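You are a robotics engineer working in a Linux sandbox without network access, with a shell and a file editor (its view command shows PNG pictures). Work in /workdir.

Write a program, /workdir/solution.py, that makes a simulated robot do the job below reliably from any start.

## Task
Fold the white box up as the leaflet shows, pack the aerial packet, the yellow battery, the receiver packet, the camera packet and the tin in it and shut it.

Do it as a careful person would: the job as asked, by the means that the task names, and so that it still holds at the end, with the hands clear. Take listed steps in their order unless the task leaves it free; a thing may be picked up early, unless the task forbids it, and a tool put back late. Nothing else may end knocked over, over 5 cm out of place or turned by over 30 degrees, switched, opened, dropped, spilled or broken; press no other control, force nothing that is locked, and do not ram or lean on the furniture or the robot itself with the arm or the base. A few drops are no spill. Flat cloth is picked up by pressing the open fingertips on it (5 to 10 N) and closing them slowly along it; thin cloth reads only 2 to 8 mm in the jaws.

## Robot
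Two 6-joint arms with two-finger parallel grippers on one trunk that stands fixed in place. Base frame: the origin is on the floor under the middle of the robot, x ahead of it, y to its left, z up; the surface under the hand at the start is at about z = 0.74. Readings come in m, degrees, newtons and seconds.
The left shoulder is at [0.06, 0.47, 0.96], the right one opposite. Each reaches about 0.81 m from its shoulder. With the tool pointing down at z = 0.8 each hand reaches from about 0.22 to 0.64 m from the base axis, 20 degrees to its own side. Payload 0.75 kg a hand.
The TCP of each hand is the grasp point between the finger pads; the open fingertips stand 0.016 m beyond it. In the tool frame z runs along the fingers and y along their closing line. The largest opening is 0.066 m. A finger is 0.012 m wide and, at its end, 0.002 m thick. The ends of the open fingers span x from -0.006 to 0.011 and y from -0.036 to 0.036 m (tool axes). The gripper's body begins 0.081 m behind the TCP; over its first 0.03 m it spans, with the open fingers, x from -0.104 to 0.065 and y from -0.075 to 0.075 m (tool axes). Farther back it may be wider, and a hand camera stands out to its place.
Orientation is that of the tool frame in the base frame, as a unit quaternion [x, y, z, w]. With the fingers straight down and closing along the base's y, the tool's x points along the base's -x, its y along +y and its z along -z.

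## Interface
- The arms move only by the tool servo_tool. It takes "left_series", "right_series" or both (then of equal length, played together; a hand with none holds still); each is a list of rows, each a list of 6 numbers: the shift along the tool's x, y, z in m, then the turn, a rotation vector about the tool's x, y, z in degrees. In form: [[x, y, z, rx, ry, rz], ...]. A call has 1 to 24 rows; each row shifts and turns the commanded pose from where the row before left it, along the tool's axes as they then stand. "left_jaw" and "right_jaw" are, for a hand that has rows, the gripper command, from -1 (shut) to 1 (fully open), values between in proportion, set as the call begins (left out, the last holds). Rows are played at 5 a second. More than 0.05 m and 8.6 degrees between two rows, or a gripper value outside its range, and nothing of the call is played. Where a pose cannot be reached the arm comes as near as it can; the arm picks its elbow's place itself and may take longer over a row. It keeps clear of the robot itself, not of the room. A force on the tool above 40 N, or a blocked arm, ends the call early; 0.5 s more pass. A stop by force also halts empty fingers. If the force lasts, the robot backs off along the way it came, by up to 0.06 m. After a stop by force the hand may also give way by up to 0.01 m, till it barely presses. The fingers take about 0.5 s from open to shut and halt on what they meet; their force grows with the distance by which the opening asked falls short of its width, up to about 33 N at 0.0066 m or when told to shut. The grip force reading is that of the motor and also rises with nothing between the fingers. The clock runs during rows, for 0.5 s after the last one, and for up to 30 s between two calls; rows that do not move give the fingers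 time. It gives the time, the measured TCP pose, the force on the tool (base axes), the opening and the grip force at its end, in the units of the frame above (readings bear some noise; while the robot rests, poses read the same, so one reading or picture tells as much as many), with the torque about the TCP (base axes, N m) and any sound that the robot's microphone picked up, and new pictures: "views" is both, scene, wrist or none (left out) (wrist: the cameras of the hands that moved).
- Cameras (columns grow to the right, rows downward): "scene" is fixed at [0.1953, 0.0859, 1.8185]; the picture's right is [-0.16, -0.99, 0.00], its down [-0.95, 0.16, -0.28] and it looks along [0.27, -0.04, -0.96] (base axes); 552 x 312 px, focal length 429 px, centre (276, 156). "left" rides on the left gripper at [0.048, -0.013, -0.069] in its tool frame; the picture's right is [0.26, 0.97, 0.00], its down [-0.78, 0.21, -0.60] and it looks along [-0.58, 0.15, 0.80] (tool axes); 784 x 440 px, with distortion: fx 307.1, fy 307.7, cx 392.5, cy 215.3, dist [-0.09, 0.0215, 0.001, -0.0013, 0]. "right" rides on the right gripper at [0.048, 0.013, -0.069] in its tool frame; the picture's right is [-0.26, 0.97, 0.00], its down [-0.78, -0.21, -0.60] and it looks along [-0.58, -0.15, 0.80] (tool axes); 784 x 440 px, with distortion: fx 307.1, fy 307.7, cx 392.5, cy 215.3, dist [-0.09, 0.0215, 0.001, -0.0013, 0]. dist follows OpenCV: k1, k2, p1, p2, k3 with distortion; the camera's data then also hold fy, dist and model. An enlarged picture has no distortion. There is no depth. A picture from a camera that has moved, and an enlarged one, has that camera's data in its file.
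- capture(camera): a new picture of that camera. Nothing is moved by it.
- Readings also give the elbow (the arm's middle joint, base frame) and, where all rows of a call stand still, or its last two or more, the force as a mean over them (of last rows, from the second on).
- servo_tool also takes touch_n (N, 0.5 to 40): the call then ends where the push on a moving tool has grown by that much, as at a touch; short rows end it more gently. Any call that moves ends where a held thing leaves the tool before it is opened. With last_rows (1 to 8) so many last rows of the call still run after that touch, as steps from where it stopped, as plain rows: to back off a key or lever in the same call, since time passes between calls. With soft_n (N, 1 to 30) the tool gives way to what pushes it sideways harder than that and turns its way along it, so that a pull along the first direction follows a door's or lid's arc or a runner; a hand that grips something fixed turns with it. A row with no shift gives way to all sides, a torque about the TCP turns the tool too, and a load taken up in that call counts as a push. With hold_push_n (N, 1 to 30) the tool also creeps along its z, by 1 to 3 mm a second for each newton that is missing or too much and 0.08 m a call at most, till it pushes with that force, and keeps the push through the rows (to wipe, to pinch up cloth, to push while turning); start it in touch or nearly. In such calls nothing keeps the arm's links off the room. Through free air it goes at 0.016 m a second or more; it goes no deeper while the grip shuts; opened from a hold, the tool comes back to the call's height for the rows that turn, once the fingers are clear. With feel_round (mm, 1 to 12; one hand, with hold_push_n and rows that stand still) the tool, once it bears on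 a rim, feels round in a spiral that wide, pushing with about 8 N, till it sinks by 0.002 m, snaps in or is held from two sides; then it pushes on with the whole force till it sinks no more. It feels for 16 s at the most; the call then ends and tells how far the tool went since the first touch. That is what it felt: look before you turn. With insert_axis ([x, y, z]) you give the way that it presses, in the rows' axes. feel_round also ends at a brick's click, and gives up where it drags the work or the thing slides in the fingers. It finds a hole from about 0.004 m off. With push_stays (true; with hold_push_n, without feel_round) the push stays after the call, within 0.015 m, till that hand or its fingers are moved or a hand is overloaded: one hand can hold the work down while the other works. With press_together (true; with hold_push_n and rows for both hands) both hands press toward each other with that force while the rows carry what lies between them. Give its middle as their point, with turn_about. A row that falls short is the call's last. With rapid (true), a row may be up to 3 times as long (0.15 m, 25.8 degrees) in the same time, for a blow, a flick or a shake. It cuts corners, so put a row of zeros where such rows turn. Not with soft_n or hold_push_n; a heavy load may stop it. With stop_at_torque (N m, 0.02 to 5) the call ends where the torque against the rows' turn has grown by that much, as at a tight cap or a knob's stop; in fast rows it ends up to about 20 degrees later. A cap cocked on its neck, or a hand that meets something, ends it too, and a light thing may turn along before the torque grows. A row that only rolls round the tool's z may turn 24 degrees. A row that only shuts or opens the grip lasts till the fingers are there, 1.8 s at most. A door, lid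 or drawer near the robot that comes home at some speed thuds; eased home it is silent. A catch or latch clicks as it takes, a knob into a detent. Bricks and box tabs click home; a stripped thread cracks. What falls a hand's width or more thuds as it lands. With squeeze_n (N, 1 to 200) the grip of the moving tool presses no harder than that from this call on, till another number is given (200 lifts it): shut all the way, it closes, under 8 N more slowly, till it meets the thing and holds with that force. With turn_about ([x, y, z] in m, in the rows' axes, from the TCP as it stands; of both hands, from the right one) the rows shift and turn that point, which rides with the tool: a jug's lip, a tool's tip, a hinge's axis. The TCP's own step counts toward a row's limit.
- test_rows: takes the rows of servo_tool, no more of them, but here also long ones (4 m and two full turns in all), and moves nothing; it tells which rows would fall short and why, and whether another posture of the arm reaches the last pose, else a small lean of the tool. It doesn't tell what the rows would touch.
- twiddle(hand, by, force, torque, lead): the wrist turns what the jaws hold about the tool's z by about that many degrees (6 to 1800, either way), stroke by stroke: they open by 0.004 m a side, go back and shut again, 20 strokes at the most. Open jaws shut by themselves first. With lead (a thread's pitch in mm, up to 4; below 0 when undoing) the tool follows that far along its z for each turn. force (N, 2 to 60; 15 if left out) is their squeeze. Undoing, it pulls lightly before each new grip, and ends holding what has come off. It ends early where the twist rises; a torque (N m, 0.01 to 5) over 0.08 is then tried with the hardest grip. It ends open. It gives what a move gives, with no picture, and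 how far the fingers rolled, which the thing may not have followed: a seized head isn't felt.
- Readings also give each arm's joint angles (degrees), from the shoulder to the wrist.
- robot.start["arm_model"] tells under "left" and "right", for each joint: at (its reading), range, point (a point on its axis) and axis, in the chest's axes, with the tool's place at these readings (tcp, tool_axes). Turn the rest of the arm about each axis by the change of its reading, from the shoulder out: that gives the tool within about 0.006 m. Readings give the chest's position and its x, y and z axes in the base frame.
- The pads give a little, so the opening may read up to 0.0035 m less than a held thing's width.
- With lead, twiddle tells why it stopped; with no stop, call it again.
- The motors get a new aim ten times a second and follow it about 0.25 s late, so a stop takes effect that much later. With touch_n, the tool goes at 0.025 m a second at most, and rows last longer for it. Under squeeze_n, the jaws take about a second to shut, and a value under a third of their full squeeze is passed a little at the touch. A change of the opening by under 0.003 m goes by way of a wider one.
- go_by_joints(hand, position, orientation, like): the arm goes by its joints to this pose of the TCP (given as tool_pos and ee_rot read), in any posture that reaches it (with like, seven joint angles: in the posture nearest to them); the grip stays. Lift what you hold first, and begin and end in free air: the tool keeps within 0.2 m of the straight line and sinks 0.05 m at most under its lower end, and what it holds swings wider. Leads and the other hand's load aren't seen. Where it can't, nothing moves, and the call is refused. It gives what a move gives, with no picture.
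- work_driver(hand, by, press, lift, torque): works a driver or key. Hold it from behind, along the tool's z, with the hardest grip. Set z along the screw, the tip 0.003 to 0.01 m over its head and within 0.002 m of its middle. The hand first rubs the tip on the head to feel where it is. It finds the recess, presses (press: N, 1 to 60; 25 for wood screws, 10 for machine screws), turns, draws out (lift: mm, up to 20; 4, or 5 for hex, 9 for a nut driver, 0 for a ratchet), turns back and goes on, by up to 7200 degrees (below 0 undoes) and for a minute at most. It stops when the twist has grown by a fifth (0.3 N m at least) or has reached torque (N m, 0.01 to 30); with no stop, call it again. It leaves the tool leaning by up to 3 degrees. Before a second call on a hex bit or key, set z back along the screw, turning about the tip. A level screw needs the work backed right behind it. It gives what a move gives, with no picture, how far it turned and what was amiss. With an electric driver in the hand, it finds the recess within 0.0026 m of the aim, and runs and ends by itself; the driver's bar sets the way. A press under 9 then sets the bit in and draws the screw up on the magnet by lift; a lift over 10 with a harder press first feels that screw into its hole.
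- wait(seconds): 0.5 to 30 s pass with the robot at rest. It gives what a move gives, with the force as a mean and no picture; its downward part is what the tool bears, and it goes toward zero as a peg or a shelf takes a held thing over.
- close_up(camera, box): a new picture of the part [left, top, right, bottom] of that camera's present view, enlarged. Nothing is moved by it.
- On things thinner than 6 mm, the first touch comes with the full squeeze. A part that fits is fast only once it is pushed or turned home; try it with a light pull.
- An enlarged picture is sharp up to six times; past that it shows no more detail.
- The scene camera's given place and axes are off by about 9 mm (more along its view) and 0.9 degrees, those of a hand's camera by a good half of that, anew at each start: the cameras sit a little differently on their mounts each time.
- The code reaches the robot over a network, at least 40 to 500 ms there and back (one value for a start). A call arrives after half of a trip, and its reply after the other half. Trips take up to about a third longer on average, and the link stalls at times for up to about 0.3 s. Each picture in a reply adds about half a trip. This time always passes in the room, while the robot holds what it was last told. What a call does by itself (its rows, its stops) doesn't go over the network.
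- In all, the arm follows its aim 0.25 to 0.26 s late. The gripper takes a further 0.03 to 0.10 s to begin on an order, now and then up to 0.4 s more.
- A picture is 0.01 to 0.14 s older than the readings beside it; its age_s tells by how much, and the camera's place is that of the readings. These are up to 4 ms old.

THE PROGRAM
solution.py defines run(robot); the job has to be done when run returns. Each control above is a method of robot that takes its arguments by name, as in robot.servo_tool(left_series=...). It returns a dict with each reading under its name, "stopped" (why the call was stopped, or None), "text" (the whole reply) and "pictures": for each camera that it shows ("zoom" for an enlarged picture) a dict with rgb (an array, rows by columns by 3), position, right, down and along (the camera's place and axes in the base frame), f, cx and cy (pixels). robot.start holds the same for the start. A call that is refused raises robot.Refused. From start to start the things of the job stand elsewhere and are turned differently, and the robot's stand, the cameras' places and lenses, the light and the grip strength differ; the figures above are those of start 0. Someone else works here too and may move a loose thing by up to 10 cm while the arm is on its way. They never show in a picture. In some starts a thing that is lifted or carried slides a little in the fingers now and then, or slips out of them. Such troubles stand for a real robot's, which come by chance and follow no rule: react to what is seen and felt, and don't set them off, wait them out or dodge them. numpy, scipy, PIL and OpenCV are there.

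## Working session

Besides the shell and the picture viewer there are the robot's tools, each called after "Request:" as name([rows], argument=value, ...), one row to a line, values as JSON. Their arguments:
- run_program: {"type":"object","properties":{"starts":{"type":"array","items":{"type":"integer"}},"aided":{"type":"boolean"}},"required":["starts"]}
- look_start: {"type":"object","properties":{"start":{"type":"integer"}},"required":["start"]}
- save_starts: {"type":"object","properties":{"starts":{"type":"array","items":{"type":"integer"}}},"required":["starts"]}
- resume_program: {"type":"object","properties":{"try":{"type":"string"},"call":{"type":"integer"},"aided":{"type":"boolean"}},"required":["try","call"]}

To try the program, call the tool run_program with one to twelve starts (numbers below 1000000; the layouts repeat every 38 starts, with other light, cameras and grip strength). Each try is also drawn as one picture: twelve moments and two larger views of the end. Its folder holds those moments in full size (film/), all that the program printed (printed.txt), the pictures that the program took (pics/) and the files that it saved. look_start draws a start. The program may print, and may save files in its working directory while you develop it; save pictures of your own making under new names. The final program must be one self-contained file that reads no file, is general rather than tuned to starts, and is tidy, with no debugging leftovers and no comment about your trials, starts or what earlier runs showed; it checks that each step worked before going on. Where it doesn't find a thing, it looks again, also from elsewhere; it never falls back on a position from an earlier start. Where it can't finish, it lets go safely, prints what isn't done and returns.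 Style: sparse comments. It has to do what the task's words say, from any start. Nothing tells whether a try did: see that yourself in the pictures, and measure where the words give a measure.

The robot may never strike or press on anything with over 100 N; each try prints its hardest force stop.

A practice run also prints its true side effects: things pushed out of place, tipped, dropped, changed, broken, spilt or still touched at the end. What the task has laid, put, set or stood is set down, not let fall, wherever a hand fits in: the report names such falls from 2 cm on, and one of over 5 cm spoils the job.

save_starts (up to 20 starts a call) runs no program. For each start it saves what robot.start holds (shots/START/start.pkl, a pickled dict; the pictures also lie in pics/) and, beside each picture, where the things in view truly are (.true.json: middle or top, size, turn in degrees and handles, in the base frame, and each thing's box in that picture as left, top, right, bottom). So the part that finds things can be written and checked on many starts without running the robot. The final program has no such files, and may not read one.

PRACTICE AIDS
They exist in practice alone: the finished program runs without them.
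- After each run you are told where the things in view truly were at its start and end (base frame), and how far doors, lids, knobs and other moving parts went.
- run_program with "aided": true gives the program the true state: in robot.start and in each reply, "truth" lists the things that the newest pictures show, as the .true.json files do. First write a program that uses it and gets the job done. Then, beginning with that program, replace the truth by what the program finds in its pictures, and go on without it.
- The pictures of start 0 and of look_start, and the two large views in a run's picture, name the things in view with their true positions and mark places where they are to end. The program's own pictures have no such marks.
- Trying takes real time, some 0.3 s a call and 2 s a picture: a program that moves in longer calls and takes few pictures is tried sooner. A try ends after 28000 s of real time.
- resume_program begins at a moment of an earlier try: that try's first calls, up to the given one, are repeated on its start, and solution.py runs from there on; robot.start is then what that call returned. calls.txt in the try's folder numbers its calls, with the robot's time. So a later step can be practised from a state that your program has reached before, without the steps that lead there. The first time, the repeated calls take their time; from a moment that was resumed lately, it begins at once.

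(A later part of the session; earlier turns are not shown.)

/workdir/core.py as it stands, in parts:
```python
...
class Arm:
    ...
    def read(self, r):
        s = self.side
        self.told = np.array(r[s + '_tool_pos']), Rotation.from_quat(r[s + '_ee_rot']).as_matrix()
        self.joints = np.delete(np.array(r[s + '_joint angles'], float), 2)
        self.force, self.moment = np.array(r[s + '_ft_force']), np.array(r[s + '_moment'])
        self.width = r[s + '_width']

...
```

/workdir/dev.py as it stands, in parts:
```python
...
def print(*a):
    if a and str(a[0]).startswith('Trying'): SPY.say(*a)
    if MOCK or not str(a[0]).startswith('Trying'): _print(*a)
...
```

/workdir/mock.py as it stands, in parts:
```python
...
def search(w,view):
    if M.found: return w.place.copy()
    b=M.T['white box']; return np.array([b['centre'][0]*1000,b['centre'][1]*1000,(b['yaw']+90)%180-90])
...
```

```bash
cd /workdir; for r in 069_start83 069_start100 069_start76; do echo "== $r"; awk '/== fold the wings/{f=1} /== fold the flap/{f=0} f' runs/$r/log.txt | awk '/survey far|survey FW/{g=1} g' | head -62 | cut -c1-170 | sed 's/front=.*inner=[0-9]*//' ; done
```

```text
== 069_start83
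 491 survey FW=93(94) 
 492 CK ensure t=682
 493     r [-4 198 7] w0 F[-1 0 24] raw23 NS=89 NBE=87 FS=89 FBE=86 FW=94
 493 hold r [-4 198 7] down 18 [-1 0 24]
 497     l [-111 241 37] w66 F[2 0 1] raw2 | r [-3 198 6] w0 F[-1 2 22] raw21 NS=89 NBE=87 FS=89 FBE=86 FW=94
 499 shot l fold_wing/fold/look true inner=99 NS=89 NBE=87 FS=89 FW=94
 499   accept 0.65 75 place [406.1 -66.7   2.6] err [-6.9 -2.7 -0.4] NW=3(0)
 500     l [-109 241 11] w66 F[-2 3 2] raw3 | r [-4 198 7] w0 F[-1 2 21] raw21 inner=99 NS=89 NBE=87 FS=89 FW=94
 501     l [-109 241 9] w66 F[-2 3 3] raw5 | r [-4 198 7] w0 F[-0 2 22] raw21 inner=99 NS=89 NBE=87 FS=89 FW=94
 502     l [-109 240 6] w66 F[-2 4 2] raw4 | r [-4 198 7] w0 F[-1 2 22] raw21 inner=99 NS=89 NBE=87 FS=89 FW=94
 503     l [-109 240 7] w66 F[-3 4 5] raw7 | r [-4 198 7] w0 F[-1 1 22] raw21 inner=99 NS=89 NBE=87 FS=89 FW=94
 504     l [-108 240 6] w66 F[-5 7 10] raw12 | r [-4 197 6] w0 F[0 3 21] raw21 inner=99 NS=89 NBE=87 FS=89 FW=94
 505     l [-105 239 6] w66 F[-18 6 17] raw22 | r [-4 198 6] w0 F[5 4 23] raw24 inner=99 NS=89 NBE=87 FS=89 FW=94
 506     l [-103 238 7] w66 F[-13 5 -1] raw15 | r [-3 197 7] w0 F[5 1 24] raw25 inner=99 NS=89 NBE=87 NW=1 FS=89 FW=94
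 507     l [-103 239 7] w66 F[-9 -2 -3] raw9 | r [-4 198 7] w0 F[4 5 21] raw22 inner=99 NS=89 NBE=87 NW=1 FS=89 FW=94
 508     l [-102 239 8] w66 F[-10 -4 -4] raw11 | r [-4 197 7] w0 F[7 6 24] raw26 inner=99 NS=89 NBE=87 NW=2 FS=89 FW=94
 509     l [-103 239 9] w66 F[-8 -0 -5] raw10 | r [-4 197 7] w0 F[7 7 24] raw26 inner=99 NS=89 NBE=87 NW=4 FS=89 FW=94
 510     l [-103 239 11] w66 F[-11 -1 -5] raw12 | r [-4 197 7] w0 F[7 4 22] raw24 inner=99 NS=89 NBE=87 NW=7 FS=89 FW=94
 511     l [-102 239 13] w66 F[-12 -2 -7] raw14 | r [-4 197 7] w0 F[7 5 24] raw25 inner=99 NS=89 NBE=87 NW=9 FS=89 FW=94
 512     l [-102 240 14] w66 F[-10 -0 -7] raw12 | r [-4 197 6] w0 F[7 4 24] raw25 inner=99 NS=89 NBE=87 NW=12 FS=89 FW=94
 513     l [-102 239 16] w66 F[-12 -1 -8] raw14 | r [-4 197 6] w0 F[10 7 24] raw27 inner=99 NS=89 NBE=87 NW=15 FS=89 FW=94
 514     l [-101 239 18] w66 F[-12 -0 -7] raw14 | r [-4 197 6] w0 F[9 8 24] raw28 inner=99 NS=89 NBE=87 NW=18 FS=89 FW=94
 515     l [-99 239 22] w66 F[-12 -0 -6] raw14 | r [-3 196 6] w0 F[10 5 24] raw27 inner=99 NS=89 NBE=87 NW=22 FS=89 FW=94
 515 pry near wing (10, 20) True turned 23 push 10 give 3 inner=99 NS=89 NBE=87 NW=22 FS=89 FW=94
 516     l [-57 241 19] w66 F[-26 5 8] raw27 | r [30 175 7] w0 F[16 -6 24] raw30 inner=99 NS=89 NBE=87 NW=7 FS=89 FW=94
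 518     l [-95 242 110] w66 F[1 -0 -3] raw3 | r [26 177 7] w0 F[7 -8 26] raw29 inner=99 NS=89 NBE=87 NW=14 FS=89 FW=94
 521 shot l survey/<genexpr>/top_view true inner=99 NS=89 NBE=87 NW=14 FS=89 FW=94
 521   TRACK FAILED
 524 shot l survey/<genexpr>/top_view true inner=99 NS=89 NBE=87 NW=14 FS=89 FW=94
 524   TRACK FAILED
 526     r [6 195 101] w0 F[1 0 -2] raw3 rim=80 NS=89 NBE=87 NW=14 FS=89 FW=94
 530 shot l attempt/find_box/wide_view true  NS=89 NFE=90 NBE=87 FS=89 FFE=90
 530   accept 0.46 132 place [382.7 -70.8  -9.8] err [-8.3 -1.8 -0.8] 
 533 shot l attempt/survey/top_view true  NFE=90 NW=14 FFE=90 FW=94
 533   accept 0.55 163 place [383.1 -71.1  -9.6] err [-7.9 -2.1 -0.6] NW=27(14)
 533 survey NW=27(14) <<<
 533 slide [383.1 -71.1  -9.6] -> [398. -67.   0.]
 535     l [-50 304 95] w0 F[4 -1 -2] raw5  NFE=90 NW=14 FFE=90 FW=94
 537     l [-48 300 16] w0 F[1 0 3] raw3 | r [-1 -17 12] w0 F[-0 0 1] raw1  NS=89 NFE=90 FS=89 FFE=90
 538     l [-50 303 4] w0 F[-3 2 13] raw12 | r [-1 -14 4] w0 F[-3 -6 11] raw12  NS=89 NFE=90 FS=89 FFE=90
 539     l [-45 304 4] w0 F[6 0 5] raw8 | r [-5 -15 4] w0 F[-6 -6 13] raw16  NS=89 NFE=90 FS=89 FFE=90
 540     l [-45 305 4] w0 F[7 3 7] raw10 | r [-5 -14 4] w0 F[-7 -5 11] raw15  NS=89 NFE=90 NW=14 FS=89 FFE=90
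 541     l [-44 305 4] w0 F[7 1 9] raw11 | r [-4 -13 5] w0 F[-7 -4 13] raw15  NS=89 NFE=90 NW=14 FS=89 FFE=90
 542     l [-50 303 94] w0 F[0 1 -4] raw4 | r [1 -17 96] w0 F[1 1 -2] raw3  NS=89 NFE=90 NW=14 FS=89 FFE=90
 545     r [-1 -52 124] w66 F[5 4 -4] raw6  NS=89 NFE=90 NBE=87 FS=89 FFE=90 FBE=86
 547 shot r station/slide/locate true  NS=89 NFE=90 NBE=87 FS=89 FFE=90 FBE=86
 547   accept 0.67 46 place [393.3 -68.   -2.6] err [-7.7 -4.  -0.6] 
 547 locate [393.3 -68.   -2.6]
 549     r [-0 199 117] w0 F[-3 -6 1] raw7 NS=89 NBE=87 NW=14 FS=89 FBE=86 FW=94
 550     r [-1 199 12] w0 F[-3 -7 3] raw9 NS=89 NBE=87 NW=14 FS=89 FBE=86 FW=94
 551     r [-1 200 7] w0 F[-0 -1 15] raw15 NS=89 NBE=87 NW=14 FS=89 FBE=86 FW=94
 552     r [-1 200 7] w0 F[1 2 18] raw18 NS=89 NBE=87 NW=14 FS=89 FBE=86 FW=94
 553     r [-1 200 7] w0 F[3 5 24] raw25 NS=89 NBE=87 NW=14 FS=89 FBE=86 FW=94
 553 hold r [-1 200 7] down 22 [3 5 24]
 555     l [-111 242 115] w66 F[-1 -1 2] raw3 | r [-2 200 7] w0 F[-0 2 23] raw23 NS=89 NBE=87 NW=14 FS=89 FBE=86 FW=94
 556     l [-109 240 55] w66 F[0 1 2] raw2 | r [-2 200 6] w0 F[1 3 25] raw25 NS=89 NBE=87 NW=14 FS=89 FBE=86 FW=94
 558 shot l fold_wing/fold/look true inner=99 NS=89 NBE=87 NW=14 FS=89 FW=94
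 558   accept 0.56 73 place [393.8 -66.6  -2.7] err [-7.2 -2.6 -0.7] NW=15(14)
 559     l [-109 240 17] w66 F[0 0 1] raw1 | r [-3 198 6] w0 F[1 2 23] raw23 inner=99 NS=89 NBE=87 NW=14 FS=89 FW=94
 560     l [-108 239 15] w66 F[0 -0 4] raw3 | r [-3 198 6] w0 F[1 2 25] raw25 inner=99 NS=89 NBE=87 NW=14 FS=89 FW=94
 561     l [-109 240 12] w66 F[-1 -0 2] raw2 | r [-3 198 6] w0 F[1 1 25] raw25 inner=99 NS=89 NBE=87 NW=14 FS=89 FW=94
 562     l [-103 241 10] w66 F[-14 2 6] raw14 | r [-3 199 6] w0 F[10 8 24] raw28 inner=99 NS=89 NBE=87 NW=11 FS=89 FW=94
== 069_start100
 583 survey FW=93(94) 
 584 CK ensure t=953
 584 slide [419.4  66.5  -3.2] -> [398.  67.   0.]
 586     l [1 198 106] w0 F[0 -0 -2] raw2 rim=81 NS=89 NBE=88 FS=89 FBE=87 FW=94
 588     r [-18 303 99] w0 F[1 -0 2] raw2 rim=81 NS=89 NBE=88 FS=89 FBE=87 FW=94
 590     l [-2 -17 10] w0 F[-1 -0 2] raw2 | r [-18 301 13] w0 F[1 -0 2] raw2  NS=89 NFE=90 NBE=88 FS=89 FFE=90
 591     l [-1 -15 4] w0 F[-7 -6 10] raw13 | r [-19 305 3] w0 F[-4 2 20] raw20  NS=89 NFE=90 NBE=88 FS=89 FFE=90
 592     l [4 -17 6] w0 F[6 3 3] raw8 | r [-17 303 4] w0 F[1 -1 8] raw8  NS=89 NFE=90 NBE=88 FS=89 FFE=90
 593     l [5 -19 5] w0 F[7 1 4] raw9 | r [-16 303 4] w0 F[4 -2 4] raw6  NS=89 NFE=90 NBE=88 FS=89 FFE=90
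 594     l [1 -13 100] w0 F[-0 0 -3] raw3 | r [-19 303 96] w0 F[0 1 -2] raw2  NS=89 NFE=90 NBE=88 FS=89 FFE=90
 597     l [0 -51 128] w66 F[4 3 -0] raw5  NS=89 NFE=90 NBE=88 FS=89 FFE=90 FBE=87
 599 shot l station/slide/locate true  NS=89 NFE=90 NBE=88 FS=89 FFE=90 FBE=87
 599   accept 0.62 45 place [411.7  66.4  -2.4] err [ 0.7 -1.6 -0.4] 
 599 locate [411.7  66.4  -2.4]
 601     l [0 199 117] w0 F[-3 -6 1] raw6 rim=81 NS=89 NBE=88 FS=89 FBE=87 FW=94
 602     l [-2 201 11] w0 F[-3 -5 1] raw6 inner=98 NS=89 NBE=88 FS=89 FBE=87 FW=94
 603     l [-1 201 7] w0 F[-4 -5 18] raw19 inner=98 NS=89 NBE=88 FS=89 FBE=87 FW=94
 604     l [-2 201 8] w0 F[-2 -1 19] raw20 inner=98 NS=89 NBE=88 FS=89 FBE=87 FW=94
 605     l [-2 200 7] w0 F[-1 3 19] raw20 inner=98 NS=89 NBE=88 FS=89 FBE=87 FW=94
 606     l [-2 201 7] w0 F[3 7 24] raw26 inner=98 NS=89 NBE=88 FS=89 FBE=87 FW=94
 606 hold l [-2 201 7] down 23 [3 7 24]
 608     l [-2 201 8] w0 F[3 8 23] raw25 | r [-111 240 115] w66 F[0 0 2] raw2 inner=98 NS=89 NBE=88 FS=89 FBE=87 FW=94
 609     l [-2 201 8] w0 F[2 7 25] raw25 | r [-109 241 37] w66 F[0 -1 1] raw2 inner=98 NS=89 NBE=88 FS=89 FBE=87 FW=94
 611 shot r fold_wing/fold/look true inner=98 NS=89 NBE=88 FS=89 FBE=87 FW=94
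 611   accept 0.50 59 place [412.8  66.5  -2.4] err [ 1.8 -1.5 -0.4] NW=3(0)
 612     l [-3 201 7] w0 F[2 7 22] raw24 | r [-110 241 10] w66 F[0 0 2] raw2 inner=98 NS=89 NBE=88 FS=89 FBE=87 FW=94
 613     l [-3 201 7] w0 F[2 6 24] raw25 | r [-109 240 9] w66 F[-2 3 1] raw4 inner=98 NS=89 NBE=88 FS=89 FBE=87 FW=94
 614     l [-3 201 7] w0 F[2 7 24] raw25 | r [-108 239 8] w66 F[-0 -0 3] raw3 inner=98 NS=89 NBE=88 FS=89 FBE=87 FW=94
 615     l [-3 201 7] w0 F[4 6 24] raw26 | r [-108 239 7] w66 F[-2 1 8] raw7 inner=98 NS=89 NBE=88 FS=89 FBE=87 FW=94
 616     l [-3 201 7] w0 F[5 6 25] raw26 | r [-104 239 7] w66 F[-14 4 5] raw14 inner=98 NS=89 NBE=88 FS=89 FBE=87 FW=94
 617     l [-3 200 7] w0 F[7 4 26] raw27 | r [-103 239 7] w66 F[-14 4 -2] raw15 inner=98 NS=89 NBE=88 FS=89 FBE=87 FW=94
 618     l [-2 200 7] w0 F[7 5 23] raw25 | r [-103 240 7] w66 F[-7 -2 -5] raw9 inner=98 NS=89 NBE=88 NW=1 FS=89 FBE=87 FW=94
 619     l [-3 200 7] w0 F[9 8 24] raw28 | r [-103 240 9] w66 F[-11 -3 -5] raw12 inner=98 NS=89 NBE=88 NW=3 FS=89 FBE=87 FW=94
 620     l [-2 200 7] w0 F[8 9 25] raw29 | r [-103 240 10] w66 F[-10 -1 -6] raw12 inner=98 NS=89 NBE=88 NW=4 FS=89 FBE=87 FW=94
 621     l [-2 200 7] w0 F[9 9 25] raw29 | r [-103 239 12] w66 F[-9 -1 -7] raw11 inner=98 NS=89 NBE=88 NW=8 FS=89 FBE=87 FW=94
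 622     l [-2 200 8] w0 F[7 7 23] raw26 | r [-103 239 14] w66 F[-9 -2 -7] raw12 inner=98 NS=89 NBE=88 NW=11 FS=89 FBE=87 FW=94
 623     l [-3 200 8] w0 F[8 4 24] raw26 | r [-102 239 17] w66 F[-13 -0 -6] raw15 inner=98 NS=89 NBE=88 NW=14 FS=89 FBE=87 FW=94
 624     l [-2 199 7] w0 F[9 5 23] raw26 | r [-101 240 18] w66 F[-14 -0 -5] raw16 inner=98 NS=89 NBE=88 NW=15 FS=89 FBE=87 FW=94
 625     l [-2 199 8] w0 F[5 5 25] raw26 | r [-89 238 28] w66 F[-1 -1 -4] raw4 inner=98 NS=89 NBE=88 FS=89 FBE=87 FW=94
 625 pry near wing (10, 20) True turned 38 push 7 give 2 inner=98 NS=89 NBE=88 FS=89 FBE=87 FW=94
 626     l [-3 199 7] w0 F[8 6 27] raw29 | r [-38 242 30] w66 F[1 0 2] raw2 inner=98 NS=89 NBE=88 FS=89 FBE=87 FW=94
 628     l [-3 199 7] w0 F[-1 -1 26] raw26 | r [-95 240 111] w66 F[-1 0 -4] raw4 inner=98 NS=89 NBE=88 FS=89 FBE=87 FW=94
 633 shot r survey/<genexpr>/top_view true inner=98 NS=89 NBE=88 FS=89 FBE=87 FW=94
 633   accept 0.68 84 place [411.9  67.2  -1.9] err [ 2.9 -2.8  0.1] NW=38(0)
 633 survey NW=38(0) <<<
 634     l [-4 200 7] w0 F[0 1 26] raw27 inner=98 NS=89 NBE=88 FS=89 FBE=87 FW=94
 634 hold l [-4 200 7] down 23 [0 1 26]
 638     l [-4 200 8] w0 F[-1 0 26] raw26 | r [-111 240 61] w66 F[0 -1 2] raw3 inner=98 NS=89 NBE=88 FS=89 FBE=87 FW=94
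 640 shot r fold_wing/fold/look true inner=98 NS=89 NBE=88 FS=89 FBE=87 FW=94
 640   accept 0.35 46 place [411.9  68.3  -2. ] err [ 2.9 -1.7  0. ] NW=34(0)
 641     l [-3 201 8] w0 F[-0 -0 27] raw27 | r [-104 242 31] w66 F[-3 4 2] raw5 inner=98 NS=89 NBE=88 FS=89 FBE=87 FW=94
 642     l [-3 201 8] w0 F[-1 0 28] raw28 | r [-104 241 29] w66 F[-2 3 2] raw4 inner=98 NS=89 NBE=88 FS=89 FBE=87 FW=94
 643     l [-3 201 8] w0 F[-1 0 27] raw27 | r [-103 240 27] w66 F[-2 4 2] raw5 inner=98 NS=89 NBE=88 FS=89 FBE=87 FW=94
 644     l [-3 201 8] w0 F[-0 -1 26] raw27 | r [-103 240 26] w66 F[-3 3 1] raw4 inner=98 NS=89 NBE=88 FS=89 FBE=87 FW=94
 645     l [-3 201 8] w0 F[5 1 26] raw27 | r [-95 244 21] w66 F[-2 2 2] raw3 inner=98 NS=89 NBE=88 FS=89 FBE=87 FW=94
 646     l [-3 201 8] w0 F[4 0 26] raw27 | r [-90 242 24] w66 F[-1 1 -2] raw3 inner=98 NS=89 NBE=88 FS=89 FBE=87 FW=94
 646 pry near wing (10, np.float64(39.37137725955592)) False turned 0 push 8 give 0 inner=98 NS=89 NBE=88 FS=89 FBE=87 FW=94
 647     l [-3 201 7] w0 F[-1 1 29] raw29 | r [-112 242 33] w66 F[-0 -1 -4] raw4 inner=98 NS=89 NBE=88 FS=89 FBE=87 FW=94
 649 shot r fold_wing/fold/look true inner=98 NS=89 NBE=88 FS=89 FBE=87 FW=94
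 649   TRACK FAILED
 649 Trying again: the box is not where it was
 657 shot r survey/<genexpr>/top_view true  NFE=90 NBE=88 FW=94
== 069_start76
 449 survey FW=94(94) 
 450 CK ensure t=829
 450 slide [416.5 -56.7   3.7] -> [398. -67.   0.]
 452     r [0 201 108] w0 F[0 2 -2] raw3 NS=89 NBE=89 FS=89 FBE=88 FW=94
 454     l [-13 303 99] w0 F[1 0 2] raw2 NS=89 NBE=89 FS=89 FBE=88 FW=94
 456     l [-12 303 11] w0 F[-1 0 2] raw2 | r [0 -18 10] w0 F[-0 0 1] raw2  NS=89 NFE=90 FS=89 FFE=90
 457     l [-13 302 4] w0 F[-5 6 13] raw15 | r [-1 -15 5] w0 F[-6 -7 12] raw15  NS=89 NFE=90 FS=89 FFE=90
 458     l [-13 305 5] w0 F[-4 7 11] raw14 | r [1 -15 5] w0 F[7 4 0] raw8  NS=89 NFE=90 FS=89 FFE=90
 459     l [-12 305 4] w0 F[-4 6 12] raw14 | r [1 -16 5] w0 F[6 4 5] raw10  NS=89 NFE=90 FS=89 FFE=90
 460     l [-13 301 96] w0 F[0 -0 -4] raw4 | r [-2 -12 98] w0 F[1 1 -2] raw3  NS=89 NFE=90 FS=89 FFE=90
 463     r [-0 -53 126] w66 F[3 3 -2] raw5  NS=89 NFE=90 NBE=89 FS=89 FFE=90 FBE=88
 465 shot r station/slide/locate true  NS=89 NFE=90 NBE=89 FS=89 FFE=90 FBE=88
 465   accept 0.66 46 place [406.1 -63.1   1.4] err [-0.9  2.9  0.4] 
 465 locate [406.1 -63.1   1.4]
 467     r [1 199 117] w0 F[-3 -5 0] raw6 NS=89 NBE=89 FS=89 FBE=88 FW=94
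 468     r [-2 203 11] w0 F[-3 -4 0] raw5 NS=89 NBE=89 FS=89 FBE=88 FW=94
 469     r [1 197 6] w0 F[1 1 15] raw15 NS=89 NBE=89 FS=89 FBE=88 FW=94
 470     r [1 197 6] w0 F[6 7 20] raw22 NS=89 NBE=89 FS=89 FBE=88 FW=94
 471     r [0 196 5] w0 F[8 11 22] raw26 NS=89 NBE=89 FS=89 FBE=88 FW=94
 471 hold r [0 196 5] down 21 [8 11 22]
 473     l [-110 241 115] w66 F[0 0 2] raw2 | r [1 196 6] w0 F[6 10 23] raw26 NS=89 NBE=89 FS=89 FBE=88 FW=94
 474     l [-109 241 37] w66 F[0 1 2] raw2 | r [1 196 6] w0 F[6 11 22] raw25 NS=89 NBE=89 FS=89 FBE=88 FW=94
 476 shot l fold_wing/fold/look true NS=89 NBE=89 FS=89 FBE=88 FW=94
 476   accept 0.52 54 place [407.  -62.4   1.5] err [0.  4.6 0.5] NW=1(0)
 477     l [-109 241 11] w66 F[-3 3 2] raw4 | r [-0 196 6] w0 F[6 9 23] raw25 NS=89 NBE=89 FS=89 FBE=88 FW=94
 478     l [-107 238 9] w66 F[-2 3 2] raw5 | r [-0 195 6] w0 F[6 10 21] raw24 NS=89 NBE=89 FS=89 FBE=88 FW=94
 479     l [-108 240 8] w66 F[1 -0 2] raw3 | r [-0 195 6] w0 F[5 8 23] raw25 NS=89 NBE=89 FS=89 FBE=88 FW=94
 480     l [-108 240 7] w66 F[-2 2 8] raw7 | r [-0 195 6] w0 F[4 9 21] raw23 NS=89 NBE=89 FS=89 FBE=88 FW=94
 481     l [-105 239 7] w66 F[-13 6 8] raw16 | r [-0 195 5] w0 F[12 11 23] raw28 NS=89 NBE=89 FS=89 FBE=88 FW=94
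 482     l [-104 239 7] w66 F[-12 5 -2] raw13 | r [-0 195 7] w0 F[12 8 23] raw28 NS=89 NBE=89 FS=89 FBE=88 FW=94
 483     l [-103 239 7] w66 F[-12 -0 -3] raw12 | r [-0 195 6] w0 F[10 6 25] raw28 NS=89 NBE=89 NW=1 FS=89 FBE=88 FW=94
 484     l [-104 240 8] w66 F[-11 -4 -4] raw13 | r [-0 195 6] w0 F[12 8 21] raw25 NS=89 NBE=89 NW=2 FS=89 FBE=88 FW=94
 485     l [-102 240 10] w66 F[-13 -1 -5] raw14 | r [1 193 6] w0 F[15 9 23] raw29 NS=89 NBE=89 NW=4 FS=89 FBE=88 FW=94
 486     l [-102 240 11] w66 F[-12 -1 -6] raw14 | r [1 193 6] w0 F[14 10 24] raw29 NS=89 NBE=89 NW=6 FS=89 FBE=88 FW=94
 487     l [-102 240 13] w66 F[-12 -0 -7] raw14 | r [0 193 6] w0 F[14 9 23] raw28 NS=89 NBE=89 NW=9 FS=89 FBE=88 FW=94
 488     l [-101 240 14] w66 F[-14 -2 -6] raw16 | r [1 193 6] w0 F[14 9 24] raw30 NS=89 NBE=89 NW=11 FS=89 FBE=88 FW=94
 489     l [-101 240 17] w66 F[-14 -1 -6] raw16 | r [1 193 6] w0 F[15 9 25] raw30 NS=89 NBE=89 NW=15 FS=89 FBE=88 FW=94
 490     l [-101 240 18] w66 F[-14 -2 -6] raw16 | r [1 192 6] w0 F[12 4 23] raw27 NS=89 NBE=89 NW=17 FS=89 FBE=88 FW=94
 491     l [-100 240 19] w66 F[-16 -1 -5] raw17 | r [0 192 6] w0 F[13 5 23] raw27 NS=89 NBE=89 NW=19 FS=89 FBE=88 FW=94
 492     l [-99 240 20] w66 F[-16 0 -5] raw17 | r [0 192 6] w0 F[12 2 22] raw26 NS=89 NBE=89 NW=21 FS=89 FBE=88 FW=94
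 492 pry near wing (13, 20) True turned 21 push 14 give 3 NS=89 NBE=89 NW=21 FS=89 FBE=88 FW=94
 493     l [-111 241 31] w66 F[0 -1 -4] raw4 | r [0 192 6] w0 F[0 -1 28] raw27 NS=89 NBE=89 NW=6 FS=89 FBE=88 FW=94
 495 shot l fold_wing/fold/look true NS=89 NBE=89 NW=6 FS=89 FBE=88 FW=94
 495   accept 0.46 50 place [404.9 -64.9   0.3] err [2.9 6.1 1.3] NW=6(6)
 496     l [-109 239 14] w66 F[-1 1 2] raw3 | r [-1 194 6] w0 F[1 -2 28] raw27 NS=89 NBE=89 NW=6 FS=89 FBE=88 FW=94
 497     l [-108 241 10] w66 F[-2 3 2] raw5 | r [-1 194 6] w0 F[-1 -1 27] raw27 NS=89 NBE=89 NW=6 FS=89 FBE=88 FW=94
 498     l [-110 240 8] w66 F[-2 3 2] raw3 | r [-1 194 6] w0 F[1 -2 29] raw28 NS=89 NBE=89 NW=6 FS=89 FBE=88 FW=94
 499     l [-109 239 7] w66 F[-5 4 5] raw8 | r [-1 194 6] w0 F[0 -1 28] raw28 NS=89 NBE=89 NW=6 FS=89 FBE=88 FW=94
 500     l [-109 239 7] w66 F[-5 3 18] raw17 | r [-1 195 6] w0 F[0 1 26] raw26 NS=89 NBE=89 NW=6 FS=89 FBE=88 FW=94
 501     l [-104 238 7] w66 F[-15 6 7] raw17 | r [-1 194 6] w0 F[9 5 27] raw29 NS=89 NBE=89 NW=5 FS=89 FBE=88 FW=94
 502     l [-105 238 7] w66 F[-13 4 -1] raw13 | r [-1 194 6] w0 F[9 4 26] raw29 NS=89 NBE=89 NW=5 FS=89 FBE=88 FW=94
 503     l [-105 239 7] w66 F[-8 -3 -4] raw9 | r [-1 194 5] w0 F[5 2 23] raw24 NS=89 NBE=89 NW=6 FS=89 FBE=88 FW=94
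 504     l [-104 238 9] w66 F[-9 -2 -5] raw10 | r [-1 194 6] w0 F[6 1 25] raw25 NS=89 NBE=89 NW=9 FS=89 FBE=88 FW=94
 505     l [-104 238 10] w66 F[-11 -1 -4] raw12 | r [-1 194 6] w0 F[7 1 24] raw26 NS=89 NBE=89 NW=10 FS=89 FBE=88 FW=94
 506     l [-104 238 14] w66 F[-9 -1 -5] raw10 | r [-1 194 6] w0 F[6 -0 25] raw27 NS=89 NBE=89 NW=15 FS=89 FBE=88 FW=94
 507     l [-103 238 14] w66 F[-13 3 -3] raw14 | r [-1 194 6] w0 F[8 1 26] raw27 NS=89 NBE=89 NW=16 FS=89 FBE=88 FW=94
 508     l [-102 238 16] w66 F[-10 -2 -6] raw12 | r [-1 194 6] w0 F[6 1 26] raw26 NS=89 NBE=89 NW=20 FS=89 FBE=88 FW=94
 509     l [-101 238 18] w66 F[-11 -1 -5] raw12 | r [-1 194 6] w0 F[6 -1 25] raw26 NS=89 NBE=89 NW=23 FS=89 FBE=88 FW=94
 510     l [-101 238 21] w66 F[-11 -1 -5] raw12 | r [-1 194 6] w0 F[6 -1 26] raw27 NS=89 NBE=89 NW=27 FS=89 FBE=88 FW=94
 510 pry near wing (10, 20) True turned 22 push 9 give 2 NS=89 NBE=89 NW=27 FS=89 FBE=88 FW=94
 511     l [-41 240 29] w66 F[-5 -1 3] raw6 | r [-1 194 5] w0 F[8 3 28] raw30 NS=89 NBE=89 NW=157 FS=89 FBE=88 FW=94
 513     l [-97 238 112] w66 F[1 0 -3] raw3 | r [-1 194 6] w0 F[2 -1 29] raw29 NS=89 NBE=88 NW=93 FS=89 FBE=88 FW=94
```

```bash
cd /workdir; python3 - <<'E'
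import glob,re
for r in sorted(glob.glob('runs/06[2369]_*/log.txt')):
    L=open(r).read().split('\n')
    out=[];look=None;cur=None
    for i,l in enumerate(L):
        if 'fold/look' in l and 'accept' in L[i+1]:
            m=re.search(r'(\w+)=(-?\d+)\((-?\d+)\)\s*$',L[i+1]); look=m.groups() if m else None
        m=re.search(r' pry (near side|far side|near wing|far wing|flap) \(([^,]+), (.+)\) (True|False) turned (-?\d+)',l)
        if m:
            out.append((m.group(1),look,m.group(2),m.group(4)[0],m.group(5)))
    # report sequences where the swing followed a pry with true start angle < 2
    bad=[o for o in out if o[2]=='10' and o[3]=='T' and o[1] and int(o[1][2])<3]
    if bad: print(r,bad)
E
```

```text
runs/062_start21/log.txt [('near side', ('NS', '7', '0'), '10', 'T', '22')]
runs/062_start35/log.txt [('near side', ('NS', '8', '0'), '10', 'T', '23'), ('near wing', ('NW', '7', '0'), '10', 'T', '20'), ('flap', ('flap', '3', '2'), '10', 'T', '20')]
runs/063_start18/log.txt [('far wing', ('FW', '6', '0'), '10', 'T', '22')]
runs/063_start36/log.txt [('near wing', ('NW', '3', '0'), '10', 'T', '26')]
runs/066_start51/log.txt [('far side', ('FS', '3', '2'), '10', 'T', '23')]
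runs/066_start58/log.txt [('near wing', ('NW', '3', '0'), '10', 'T', '23')]
runs/066_start66/log.txt [('near wing', ('NW', '3', '0'), '10', 'T', '22')]
runs/069_start100/log.txt [('near wing', ('NW', '3', '0'), '10', 'T', '38'), ('near wing', ('NW', '3', '0'), '10', 'T', '23')]
runs/069_start108/log.txt [('near wing', ('NW', '4', '0'), '10', 'T', '23')]
runs/069_start83/log.txt [('near wing', ('NW', '3', '0'), '10', 'T', '23')]
runs/069_start86/log.txt [('near side', ('NS', '8', '0'), '10', 'T', '23'), ('near wing', ('NW', '9', '0'), '10', 'T', '20')]
runs/069_start87/log.txt [('far side', ('FS', '3', '2'), '10', 'T', '20')]
```

```bash
cd /workdir; python3 - <<'E'
import glob,re,collections
first=collections.defaultdict(list); second=collections.defaultdict(list)
for r in sorted(glob.glob('runs/06[2369]_*/log.txt')):
    L=open(r).read().split('\n'); prev={}
    look=None
    for i,l in enumerate(L):
        if 'fold/look' in l and 'accept' in L[i+1]:
            m=re.search(r'(\w+)=(-?\d+)\((-?\d+)\)\s*$',L[i+1]); 
            if m:
                k,v,t=m.group(1),int(m.group(2)),int(m.group(3))
                if k not in prev: first[k].append(v-t)
                else: second[k].append((prev[k],t,v))
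                prev.setdefault(k,None)
                look=k
        m=re.search(r' pry (near side|far side|near wing|far wing|flap) \(([^,]+), (.+)\) (True|False) turned (-?\d+)',l)
        if m and look: prev[look]=m.group(4)[0]+m.group(5)
for k in first:
    print(k,'first-look error',sorted(collections.Counter(first[k]).items()))
    print('   later',sorted(collections.Counter(second[k]).items(),key=str))
E
```

```text
FS first-look error [(0, 24), (1, 23), (2, 1)]
   later [(('F13', 0, 0), 1), (('F13', 0, 1), 1), (('F14', 0, 0), 1), (('F15', 0, 0), 2), (('F16', 0, 0), 1), (('F16', 2, 3), 1), (('F17', 2, 2), 1), (('F17', 2, 3), 1), (('F17', 3, 3), 3), (('F18', 3, 3), 1), (('F20', 4, 4), 1), (('T20', 3, 3), 1), (('T20', 4, 3), 2), (('T20', 4, 4), 4), (('T21', 3, 3), 1), (('T21', 4, 4), 6), (('T21', 4, 5), 1), (('T21', 5, 4), 1), (('T21', 5, 5), 2), (('T21', 5, 6), 1), (('T22', 4, 4), 1), (('T22', 4, 5), 1), (('T22', 5, 5), 4), (('T22', 6, 7), 1), (('T23', 3, 3), 1), (('T23', 4, 4), 1), (('T23', 4, 5), 1), (('T23', 5, 5), 2), (('T23', 5, 6), 3), (('T23', 7, 7), 1), (('T24', 2, 2), 1), (('T24', 5, 6), 1), (('T25', 6, 6), 1), (('T25', 7, 7), 1), (('T26', 6, 7), 1), (('T26', 8, 8), 1), (('T27', 7, 7), 1)]
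NS first-look error [(0, 38), (1, 7), (7, 1), (8, 2)]
   later [(('F10', 0, 0), 1), (('F10', 0, 1), 2), (('F11', 0, 0), 1), (('F11', 0, 1), 1), (('F11', 2, 2), 1), (('F12', 0, 0), 3), (('F13', 0, 0), 4), (('F14', 0, 0), 3), (('F15', 0, 0), 1), (('F15', 0, 1), 2), (('F15', 1, 1), 1), (('F15', 2, 2), 1), (('F16', 0, 0), 1), (('F16', 0, 1), 1), (('F16', 1, 1), 1), (('F17', 0, 1), 1), (('F17', 1, 1), 2), (('F17', 1, 2), 2), (('F18', 1, 1), 1), (('F19', 1, 1), 1), (('F7', 0, 1), 1), (('F9', 0, 0), 2), (('T20', 4, 4), 3), (('T20', 4, 5), 1), (('T20', 5, 5), 1), (('T21', 4, 4), 2), (('T21', 4, 5), 2), (('T21', 5, 5), 7), (('T21', 6, 7), 1), (('T22', 4, 5), 1), (('T22', 5, 5), 7), (('T22', 6, 6), 3), (('T23', 5, 5), 2), (('T23', 6, 6), 8), (('T23', 6, 7), 1), (('T23', 7, 7), 1), (('T24', 6, 6), 2), (('T24', 7, 7), 1), (('T25', 6, 6), 1), ((None, 0, 2), 1), ((None, 4, 4), 1)]
FW first-look error [(-2, 1), (-1, 8), (0, 16), (1, 14), (2, 4), (3, 2), (6, 2)]
   later [(('F13', 0, 0), 1), (('F15', 0, 4), 1), (('F16', 0, 1), 1), (('F16', 0, 4), 1), (('F16', 1, 0), 1), (('F17', 4, 2), 1), (('F18', 1, -1), 1), (('F20', 0, 0), 1), (('T20', 3, 3), 1), (('T20', 3, 4), 1), (('T20', 4, 1), 1), (('T20', 4, 3), 1), (('T20', 4, 4), 1), (('T20', 7, 5), 1), (('T21', 3, 3), 1), (('T21', 4, 2), 4), (('T21', 4, 3), 2), (('T21', 4, 4), 1), (('T21', 5, 2), 1), (('T21', 5, 3), 2), (('T21', 5, 5), 1), (('T22', 0, 0), 1), (('T22', 4, 2), 1), (('T22', 4, 4), 1), (('T22', 4, 5), 1), (('T22', 5, 4), 3), (('T22', 5, 5), 1), (('T22', 5, 6), 1), (('T22', 6, 3), 1), (('T22', 6, 4), 1), (('T22', 6, 6), 1), (('T23', 5, 3), 1), (('T23', 5, 4), 1), (('T23', 5, 5), 1), (('T23', 6, 4), 1), (('T23', 8, 6), 1), (('T24', 4, 5), 1), (('T24', 6, 3), 1), (('T24', 6, 6), 3), (('T24', 7, 5), 1), (('T24', 9, 6), 1), (('T24',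 9, 8), 1), (('T25', 11, 10), 1), (('T25', 6, 5), 1), (('T25', 7, 6), 1), (('T25', 8, 8), 1), (('T25', 9, 8), 1), (('T26', 10, 8), 1), (('T26', 6, 6), 3), (('T26', 7, 6), 1), (('T27', 5, 5), 1), (('T27', 8, 10), 1)]
NW first-look error [(-2, 1), (-1, 2), (0, 7), (1, 19), (2, 9), (3, 6), (4, 1), (7, 1), (9, 1)]
   later [(('F0', 0, 17), 1), (('F0', 0, 3), 2), (('F0', 4, 6), 1), (('F10', 0, 6), 1), (('F12', 0, 2), 1), (('F13', 0, 1), 1), (('F13', 0, 2), 1), (('F14', 0, 2), 1), (('F15', 9, 11), 1), (('F17', 3, 4), 1), (('F18', 0, 2), 1), (('F18', 3, 3), 2), (('F20', 25, 25), 1), (('F20', 3, 4), 1), (('F27', 25, 25), 1), (('F7', 0, 3), 1), (('F9', 1, 2), 1), (('T20', 13, 14), 1), (('T20', 4, 4), 1), (('T20', 5, 5), 1), (('T20', 5, 6), 2), (('T20', 6, 6), 1), (('T21', 0, 2), 1), (('T21', 5, 5), 5), (('T21', 5, 6), 3), (('T21', 5, 7), 1), (('T21', 6, 5), 1), (('T21', 6, 6), 1), (('T21', 6, 8), 1), (('T22', 4, 20), 1), (('T22', 4, 5), 1), (('T22', 5, 5), 1), (('T22', 5, 6), 1), (('T22', 6, 6), 2), (('T22', 6, 7), 3), (('T22', 6, 9), 1), (('T22', 7, 8), 1), (('T23', 14, 15), 2), (('T23', 24, 23), 1), (('T23', 5, 6), 1), (('T23', 6, 6), 1), (('T23', 6, 7), 1), (('T23', 7, 21), 1), (('T23', 7, 8), 1), (('T23', 7, 9), 1), (('T24', 6, 7), 1), (('T24', 6, 8), 1), (('T24', 7, 8), 3), (('T26', 0, 30), 1), (('T38', 0, 34), 1)]
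flap first-look error [(0, 19), (1, 27), (2, 1)]
   later [(('F10', 0, 0), 1), (('F10', 0, 1), 4), (('F10', 0, 2), 1), (('F11', 0, 0), 2), (('F12', 0, 0), 3), (('F12', 0, 1), 3), (('F13', 0, 0), 3), (('F13', 0, 1), 2), (('F14', 0, 0), 6), (('F14', 0, 1), 3), (('F14', 0, 2), 1), (('F15', 0, 0), 3), (('F15', 0, 1), 2), (('F16', 0, 0), 1), (('F16', 0, 1), 1), (('F16', 1, 1), 2), (('F17', 0, 1), 1), (('F17', 1, 1), 1), (('F18', 2, 3), 1), (('F20', 0, 1), 1), (('F7', 0, 0), 1), (('F7', 1, 2), 1), (('F8', 1, 1), 2), (('T20', 5, 5), 3), (('T20', 6, 6), 3), (('T21', 4, 5), 4), (('T21', 5, 5), 3), (('T21', 5, 6), 2), (('T21', 6, 5), 2), (('T21', 6, 6), 4), (('T21', 6, 7), 1), (('T22', 3, 3), 1), (('T22', 4, 4), 1), (('T22', 5, 5), 1), (('T22', 5, 6), 2), (('T22', 6, 4), 1), (('T22', 6, 6), 4), (('T22', 6, 7), 1), (('T22', 7, 7), 1), (('T23', 5, 5), 1), (('T23', 5, 6), 1), (('T23', 6, 6), 1), (('T23', 7, 7), 4), (('T24', 6, 7), 1), (('T24', 8, 8), 1), (('T24', 9, 9), 1), (('T25', 8, 8), 1), (('T26', 7, 9), 1)]
```

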